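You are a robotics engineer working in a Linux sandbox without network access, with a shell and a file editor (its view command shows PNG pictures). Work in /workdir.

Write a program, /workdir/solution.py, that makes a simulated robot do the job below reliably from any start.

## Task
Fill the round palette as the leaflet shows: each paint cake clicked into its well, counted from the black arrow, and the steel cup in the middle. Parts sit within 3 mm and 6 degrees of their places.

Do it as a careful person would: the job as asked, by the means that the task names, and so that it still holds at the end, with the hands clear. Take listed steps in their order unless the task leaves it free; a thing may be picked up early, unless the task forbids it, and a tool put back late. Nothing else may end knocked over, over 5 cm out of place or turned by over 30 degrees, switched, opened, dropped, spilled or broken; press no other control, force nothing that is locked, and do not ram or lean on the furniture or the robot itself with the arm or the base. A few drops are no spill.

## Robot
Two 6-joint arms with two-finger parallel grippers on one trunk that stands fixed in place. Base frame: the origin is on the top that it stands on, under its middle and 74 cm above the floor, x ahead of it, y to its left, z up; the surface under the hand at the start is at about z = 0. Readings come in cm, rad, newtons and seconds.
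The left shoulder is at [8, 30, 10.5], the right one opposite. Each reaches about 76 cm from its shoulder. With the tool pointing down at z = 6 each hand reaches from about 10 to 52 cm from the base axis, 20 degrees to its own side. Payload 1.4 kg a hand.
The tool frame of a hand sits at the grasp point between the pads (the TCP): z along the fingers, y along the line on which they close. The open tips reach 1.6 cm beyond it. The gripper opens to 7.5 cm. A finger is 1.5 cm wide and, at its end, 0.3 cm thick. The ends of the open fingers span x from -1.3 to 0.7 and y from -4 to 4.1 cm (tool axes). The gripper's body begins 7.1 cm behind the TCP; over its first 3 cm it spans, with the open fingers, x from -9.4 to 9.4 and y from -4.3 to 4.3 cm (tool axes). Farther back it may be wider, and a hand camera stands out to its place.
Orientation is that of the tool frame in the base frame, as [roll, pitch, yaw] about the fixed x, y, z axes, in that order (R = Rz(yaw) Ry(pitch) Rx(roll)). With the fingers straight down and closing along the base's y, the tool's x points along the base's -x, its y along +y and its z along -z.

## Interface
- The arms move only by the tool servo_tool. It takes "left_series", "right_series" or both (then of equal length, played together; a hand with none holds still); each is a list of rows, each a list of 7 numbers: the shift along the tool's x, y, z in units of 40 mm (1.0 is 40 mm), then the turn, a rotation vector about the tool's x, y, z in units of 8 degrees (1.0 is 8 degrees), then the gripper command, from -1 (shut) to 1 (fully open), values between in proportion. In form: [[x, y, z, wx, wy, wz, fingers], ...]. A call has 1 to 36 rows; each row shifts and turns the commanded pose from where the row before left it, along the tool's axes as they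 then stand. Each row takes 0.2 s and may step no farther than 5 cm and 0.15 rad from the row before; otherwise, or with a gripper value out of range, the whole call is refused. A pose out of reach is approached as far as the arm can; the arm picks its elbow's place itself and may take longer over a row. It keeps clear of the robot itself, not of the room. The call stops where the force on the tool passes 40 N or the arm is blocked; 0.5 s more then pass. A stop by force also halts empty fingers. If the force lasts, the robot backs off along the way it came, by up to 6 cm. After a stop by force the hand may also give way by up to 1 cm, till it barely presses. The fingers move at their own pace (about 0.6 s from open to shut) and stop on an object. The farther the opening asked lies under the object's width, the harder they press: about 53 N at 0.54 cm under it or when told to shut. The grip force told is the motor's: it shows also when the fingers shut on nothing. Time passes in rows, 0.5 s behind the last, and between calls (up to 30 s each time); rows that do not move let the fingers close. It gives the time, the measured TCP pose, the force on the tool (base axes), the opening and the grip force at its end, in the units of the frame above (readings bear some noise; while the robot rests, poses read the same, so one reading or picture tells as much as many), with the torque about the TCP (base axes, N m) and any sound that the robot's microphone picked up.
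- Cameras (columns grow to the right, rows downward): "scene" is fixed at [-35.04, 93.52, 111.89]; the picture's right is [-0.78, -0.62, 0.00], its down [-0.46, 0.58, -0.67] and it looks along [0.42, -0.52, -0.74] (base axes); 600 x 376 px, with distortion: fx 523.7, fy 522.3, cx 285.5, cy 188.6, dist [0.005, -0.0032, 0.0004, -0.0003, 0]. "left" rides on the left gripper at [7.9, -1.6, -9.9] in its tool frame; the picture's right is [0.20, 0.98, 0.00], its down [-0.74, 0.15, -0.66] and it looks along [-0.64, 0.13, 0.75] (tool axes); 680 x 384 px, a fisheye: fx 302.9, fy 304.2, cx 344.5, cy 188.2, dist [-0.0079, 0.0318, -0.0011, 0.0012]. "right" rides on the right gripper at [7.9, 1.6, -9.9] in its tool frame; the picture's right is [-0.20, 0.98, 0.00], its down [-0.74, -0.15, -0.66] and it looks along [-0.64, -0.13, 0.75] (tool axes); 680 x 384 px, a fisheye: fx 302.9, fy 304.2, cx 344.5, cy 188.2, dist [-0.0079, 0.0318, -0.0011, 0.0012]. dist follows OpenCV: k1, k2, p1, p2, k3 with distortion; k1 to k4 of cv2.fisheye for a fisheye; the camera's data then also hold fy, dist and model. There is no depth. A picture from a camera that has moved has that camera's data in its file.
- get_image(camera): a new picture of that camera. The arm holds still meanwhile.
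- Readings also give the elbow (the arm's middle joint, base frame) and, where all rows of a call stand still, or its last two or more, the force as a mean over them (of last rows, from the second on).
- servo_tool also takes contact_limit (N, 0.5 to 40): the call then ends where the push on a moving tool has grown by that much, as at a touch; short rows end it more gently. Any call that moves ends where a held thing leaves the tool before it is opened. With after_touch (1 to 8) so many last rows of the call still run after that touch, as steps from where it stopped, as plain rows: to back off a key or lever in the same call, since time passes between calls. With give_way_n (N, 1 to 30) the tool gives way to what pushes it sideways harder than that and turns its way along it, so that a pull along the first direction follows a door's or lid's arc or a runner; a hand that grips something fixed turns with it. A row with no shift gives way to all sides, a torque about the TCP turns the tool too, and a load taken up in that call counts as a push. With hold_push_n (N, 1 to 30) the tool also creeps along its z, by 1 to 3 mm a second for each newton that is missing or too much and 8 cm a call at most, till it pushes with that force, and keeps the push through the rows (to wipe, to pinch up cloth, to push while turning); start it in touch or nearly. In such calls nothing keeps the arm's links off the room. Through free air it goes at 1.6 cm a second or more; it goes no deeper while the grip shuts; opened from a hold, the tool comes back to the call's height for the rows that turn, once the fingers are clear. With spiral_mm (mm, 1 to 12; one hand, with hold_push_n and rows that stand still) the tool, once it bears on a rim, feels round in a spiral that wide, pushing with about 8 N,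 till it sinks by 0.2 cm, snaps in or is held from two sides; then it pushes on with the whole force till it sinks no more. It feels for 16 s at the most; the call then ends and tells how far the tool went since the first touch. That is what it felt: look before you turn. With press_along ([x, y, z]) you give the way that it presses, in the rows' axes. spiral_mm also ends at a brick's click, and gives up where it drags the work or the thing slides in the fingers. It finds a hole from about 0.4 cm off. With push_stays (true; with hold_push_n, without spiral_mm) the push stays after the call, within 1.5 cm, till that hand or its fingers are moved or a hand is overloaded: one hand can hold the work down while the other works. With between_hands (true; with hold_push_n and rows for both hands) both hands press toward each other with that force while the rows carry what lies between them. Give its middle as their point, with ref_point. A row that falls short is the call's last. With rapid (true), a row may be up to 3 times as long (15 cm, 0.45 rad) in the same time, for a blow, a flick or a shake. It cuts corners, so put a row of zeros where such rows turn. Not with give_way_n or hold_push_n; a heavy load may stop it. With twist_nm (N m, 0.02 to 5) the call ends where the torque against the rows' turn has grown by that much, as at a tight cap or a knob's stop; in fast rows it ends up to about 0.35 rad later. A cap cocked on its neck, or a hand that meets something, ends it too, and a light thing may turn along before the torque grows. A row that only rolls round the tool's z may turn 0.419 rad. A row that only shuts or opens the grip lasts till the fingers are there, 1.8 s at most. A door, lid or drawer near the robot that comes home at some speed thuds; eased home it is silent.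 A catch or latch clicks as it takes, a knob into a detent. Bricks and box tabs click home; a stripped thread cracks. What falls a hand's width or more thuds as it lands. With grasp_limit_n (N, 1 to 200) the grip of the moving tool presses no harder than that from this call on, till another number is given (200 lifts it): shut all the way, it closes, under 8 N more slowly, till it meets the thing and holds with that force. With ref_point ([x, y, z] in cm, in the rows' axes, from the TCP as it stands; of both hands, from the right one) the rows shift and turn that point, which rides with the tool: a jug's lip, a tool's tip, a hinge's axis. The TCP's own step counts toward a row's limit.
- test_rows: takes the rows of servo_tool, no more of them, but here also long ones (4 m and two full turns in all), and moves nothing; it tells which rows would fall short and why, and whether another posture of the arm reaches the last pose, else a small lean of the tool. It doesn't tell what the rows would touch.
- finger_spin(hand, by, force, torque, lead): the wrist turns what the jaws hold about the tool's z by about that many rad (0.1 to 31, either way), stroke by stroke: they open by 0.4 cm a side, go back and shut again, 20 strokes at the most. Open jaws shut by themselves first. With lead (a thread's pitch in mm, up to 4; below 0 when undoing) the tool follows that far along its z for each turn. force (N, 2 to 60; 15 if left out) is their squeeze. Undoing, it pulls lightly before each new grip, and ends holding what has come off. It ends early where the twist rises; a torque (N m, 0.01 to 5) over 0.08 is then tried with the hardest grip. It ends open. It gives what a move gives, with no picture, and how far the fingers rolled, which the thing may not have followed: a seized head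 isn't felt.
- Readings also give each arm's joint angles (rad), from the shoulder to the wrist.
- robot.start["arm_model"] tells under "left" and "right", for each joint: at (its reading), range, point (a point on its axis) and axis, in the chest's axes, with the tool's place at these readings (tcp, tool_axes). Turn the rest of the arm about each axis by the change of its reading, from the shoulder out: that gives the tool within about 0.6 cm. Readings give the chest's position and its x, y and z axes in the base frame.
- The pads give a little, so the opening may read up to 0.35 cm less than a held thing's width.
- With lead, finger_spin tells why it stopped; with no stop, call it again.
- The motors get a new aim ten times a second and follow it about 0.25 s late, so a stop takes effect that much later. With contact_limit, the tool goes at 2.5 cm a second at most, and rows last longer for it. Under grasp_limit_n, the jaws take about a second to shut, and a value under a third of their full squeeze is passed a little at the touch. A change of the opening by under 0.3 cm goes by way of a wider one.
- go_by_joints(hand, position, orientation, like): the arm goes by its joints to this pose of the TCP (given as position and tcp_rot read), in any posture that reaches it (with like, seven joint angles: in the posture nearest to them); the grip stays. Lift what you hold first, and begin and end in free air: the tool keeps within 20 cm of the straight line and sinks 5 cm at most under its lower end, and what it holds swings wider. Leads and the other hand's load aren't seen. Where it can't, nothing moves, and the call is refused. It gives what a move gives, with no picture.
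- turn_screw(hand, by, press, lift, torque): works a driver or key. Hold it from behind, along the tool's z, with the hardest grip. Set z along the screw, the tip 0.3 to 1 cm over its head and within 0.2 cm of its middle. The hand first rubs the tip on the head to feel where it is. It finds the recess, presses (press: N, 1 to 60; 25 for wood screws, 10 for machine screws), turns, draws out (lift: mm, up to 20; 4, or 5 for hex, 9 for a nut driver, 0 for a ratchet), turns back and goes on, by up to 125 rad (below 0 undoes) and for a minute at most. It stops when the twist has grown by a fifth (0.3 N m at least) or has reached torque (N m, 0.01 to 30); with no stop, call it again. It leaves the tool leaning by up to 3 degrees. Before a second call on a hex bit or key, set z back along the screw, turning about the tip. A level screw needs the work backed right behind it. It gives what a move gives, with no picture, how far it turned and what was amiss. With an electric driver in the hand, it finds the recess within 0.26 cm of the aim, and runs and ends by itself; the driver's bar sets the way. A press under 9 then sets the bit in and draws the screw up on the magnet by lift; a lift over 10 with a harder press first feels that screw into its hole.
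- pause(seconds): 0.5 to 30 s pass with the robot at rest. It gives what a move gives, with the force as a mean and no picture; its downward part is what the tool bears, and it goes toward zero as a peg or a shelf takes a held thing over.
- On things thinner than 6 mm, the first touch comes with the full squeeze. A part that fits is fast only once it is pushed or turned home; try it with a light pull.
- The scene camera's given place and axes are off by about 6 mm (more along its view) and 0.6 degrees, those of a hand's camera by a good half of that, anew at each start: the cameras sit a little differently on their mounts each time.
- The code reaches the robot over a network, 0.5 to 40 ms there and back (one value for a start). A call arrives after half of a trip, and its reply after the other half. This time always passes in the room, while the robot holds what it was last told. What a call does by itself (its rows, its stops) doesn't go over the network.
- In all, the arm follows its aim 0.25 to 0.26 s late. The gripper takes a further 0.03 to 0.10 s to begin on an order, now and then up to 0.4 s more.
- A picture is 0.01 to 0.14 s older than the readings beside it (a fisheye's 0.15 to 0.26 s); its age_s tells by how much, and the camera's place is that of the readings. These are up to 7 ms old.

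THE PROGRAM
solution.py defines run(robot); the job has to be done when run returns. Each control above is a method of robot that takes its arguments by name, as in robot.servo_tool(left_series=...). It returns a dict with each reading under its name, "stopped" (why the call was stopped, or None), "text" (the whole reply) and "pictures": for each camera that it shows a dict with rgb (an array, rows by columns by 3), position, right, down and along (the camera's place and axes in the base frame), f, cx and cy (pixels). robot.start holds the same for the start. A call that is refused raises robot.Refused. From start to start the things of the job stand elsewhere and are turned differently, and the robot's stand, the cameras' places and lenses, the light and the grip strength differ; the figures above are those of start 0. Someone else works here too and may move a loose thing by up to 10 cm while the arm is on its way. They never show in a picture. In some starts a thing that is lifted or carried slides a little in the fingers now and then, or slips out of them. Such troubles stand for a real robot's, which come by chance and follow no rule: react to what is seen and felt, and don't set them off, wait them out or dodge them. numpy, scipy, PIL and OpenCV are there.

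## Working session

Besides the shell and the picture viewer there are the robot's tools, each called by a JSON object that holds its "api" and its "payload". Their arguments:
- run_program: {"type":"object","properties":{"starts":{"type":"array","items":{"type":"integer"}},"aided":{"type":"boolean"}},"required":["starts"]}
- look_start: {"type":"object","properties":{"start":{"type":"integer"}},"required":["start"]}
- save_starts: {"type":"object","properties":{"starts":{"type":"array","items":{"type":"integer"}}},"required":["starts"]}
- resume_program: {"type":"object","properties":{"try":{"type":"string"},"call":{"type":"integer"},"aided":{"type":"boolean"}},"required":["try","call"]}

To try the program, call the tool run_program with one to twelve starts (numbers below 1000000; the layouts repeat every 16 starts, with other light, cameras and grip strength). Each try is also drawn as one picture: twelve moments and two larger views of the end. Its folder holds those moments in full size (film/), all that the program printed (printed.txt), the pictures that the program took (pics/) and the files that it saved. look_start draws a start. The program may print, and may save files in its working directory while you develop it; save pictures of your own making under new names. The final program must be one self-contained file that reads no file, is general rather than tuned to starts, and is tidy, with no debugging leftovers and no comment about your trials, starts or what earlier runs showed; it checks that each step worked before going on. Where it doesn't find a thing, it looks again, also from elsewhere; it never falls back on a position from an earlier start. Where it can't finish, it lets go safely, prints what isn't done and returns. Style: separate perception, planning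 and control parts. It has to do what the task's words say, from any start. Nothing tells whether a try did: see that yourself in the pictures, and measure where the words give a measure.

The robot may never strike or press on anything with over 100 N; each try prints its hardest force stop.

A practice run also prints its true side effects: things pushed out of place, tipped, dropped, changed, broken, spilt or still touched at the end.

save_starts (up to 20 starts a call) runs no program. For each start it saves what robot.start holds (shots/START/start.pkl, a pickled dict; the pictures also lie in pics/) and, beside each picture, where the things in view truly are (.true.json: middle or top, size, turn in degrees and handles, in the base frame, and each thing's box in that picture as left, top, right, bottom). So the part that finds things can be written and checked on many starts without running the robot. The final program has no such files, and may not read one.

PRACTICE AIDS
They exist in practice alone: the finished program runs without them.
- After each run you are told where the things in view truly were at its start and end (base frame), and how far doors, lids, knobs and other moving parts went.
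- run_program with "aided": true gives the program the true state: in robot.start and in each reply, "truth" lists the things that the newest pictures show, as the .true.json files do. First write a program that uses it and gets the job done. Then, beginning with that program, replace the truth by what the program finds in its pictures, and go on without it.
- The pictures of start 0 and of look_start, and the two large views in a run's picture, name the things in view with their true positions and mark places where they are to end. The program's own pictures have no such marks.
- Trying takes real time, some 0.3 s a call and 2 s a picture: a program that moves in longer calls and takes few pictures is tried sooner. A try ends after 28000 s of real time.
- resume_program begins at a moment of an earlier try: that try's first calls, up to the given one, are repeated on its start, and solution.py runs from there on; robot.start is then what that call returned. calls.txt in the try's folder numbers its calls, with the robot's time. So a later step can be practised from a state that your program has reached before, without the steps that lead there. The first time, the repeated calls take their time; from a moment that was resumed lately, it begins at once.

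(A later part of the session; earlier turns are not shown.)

View /workdir/out/a.png

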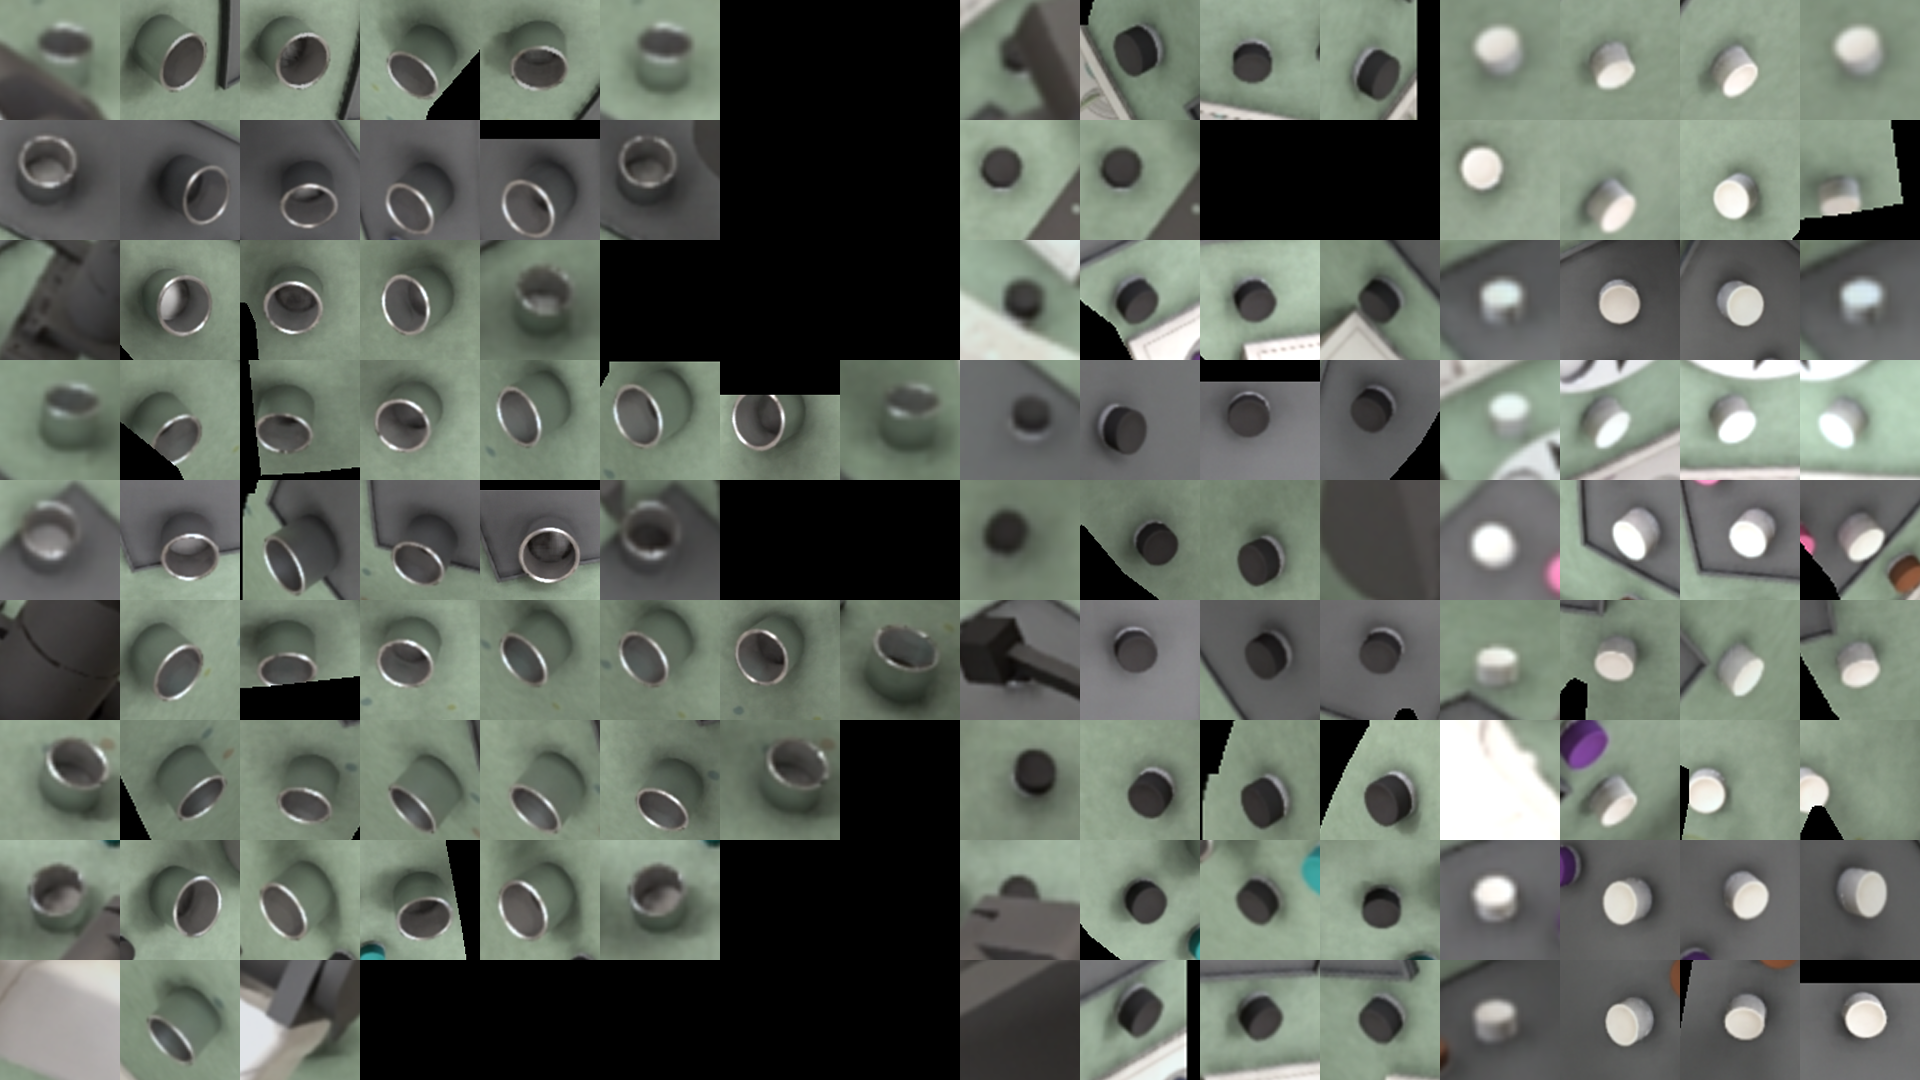

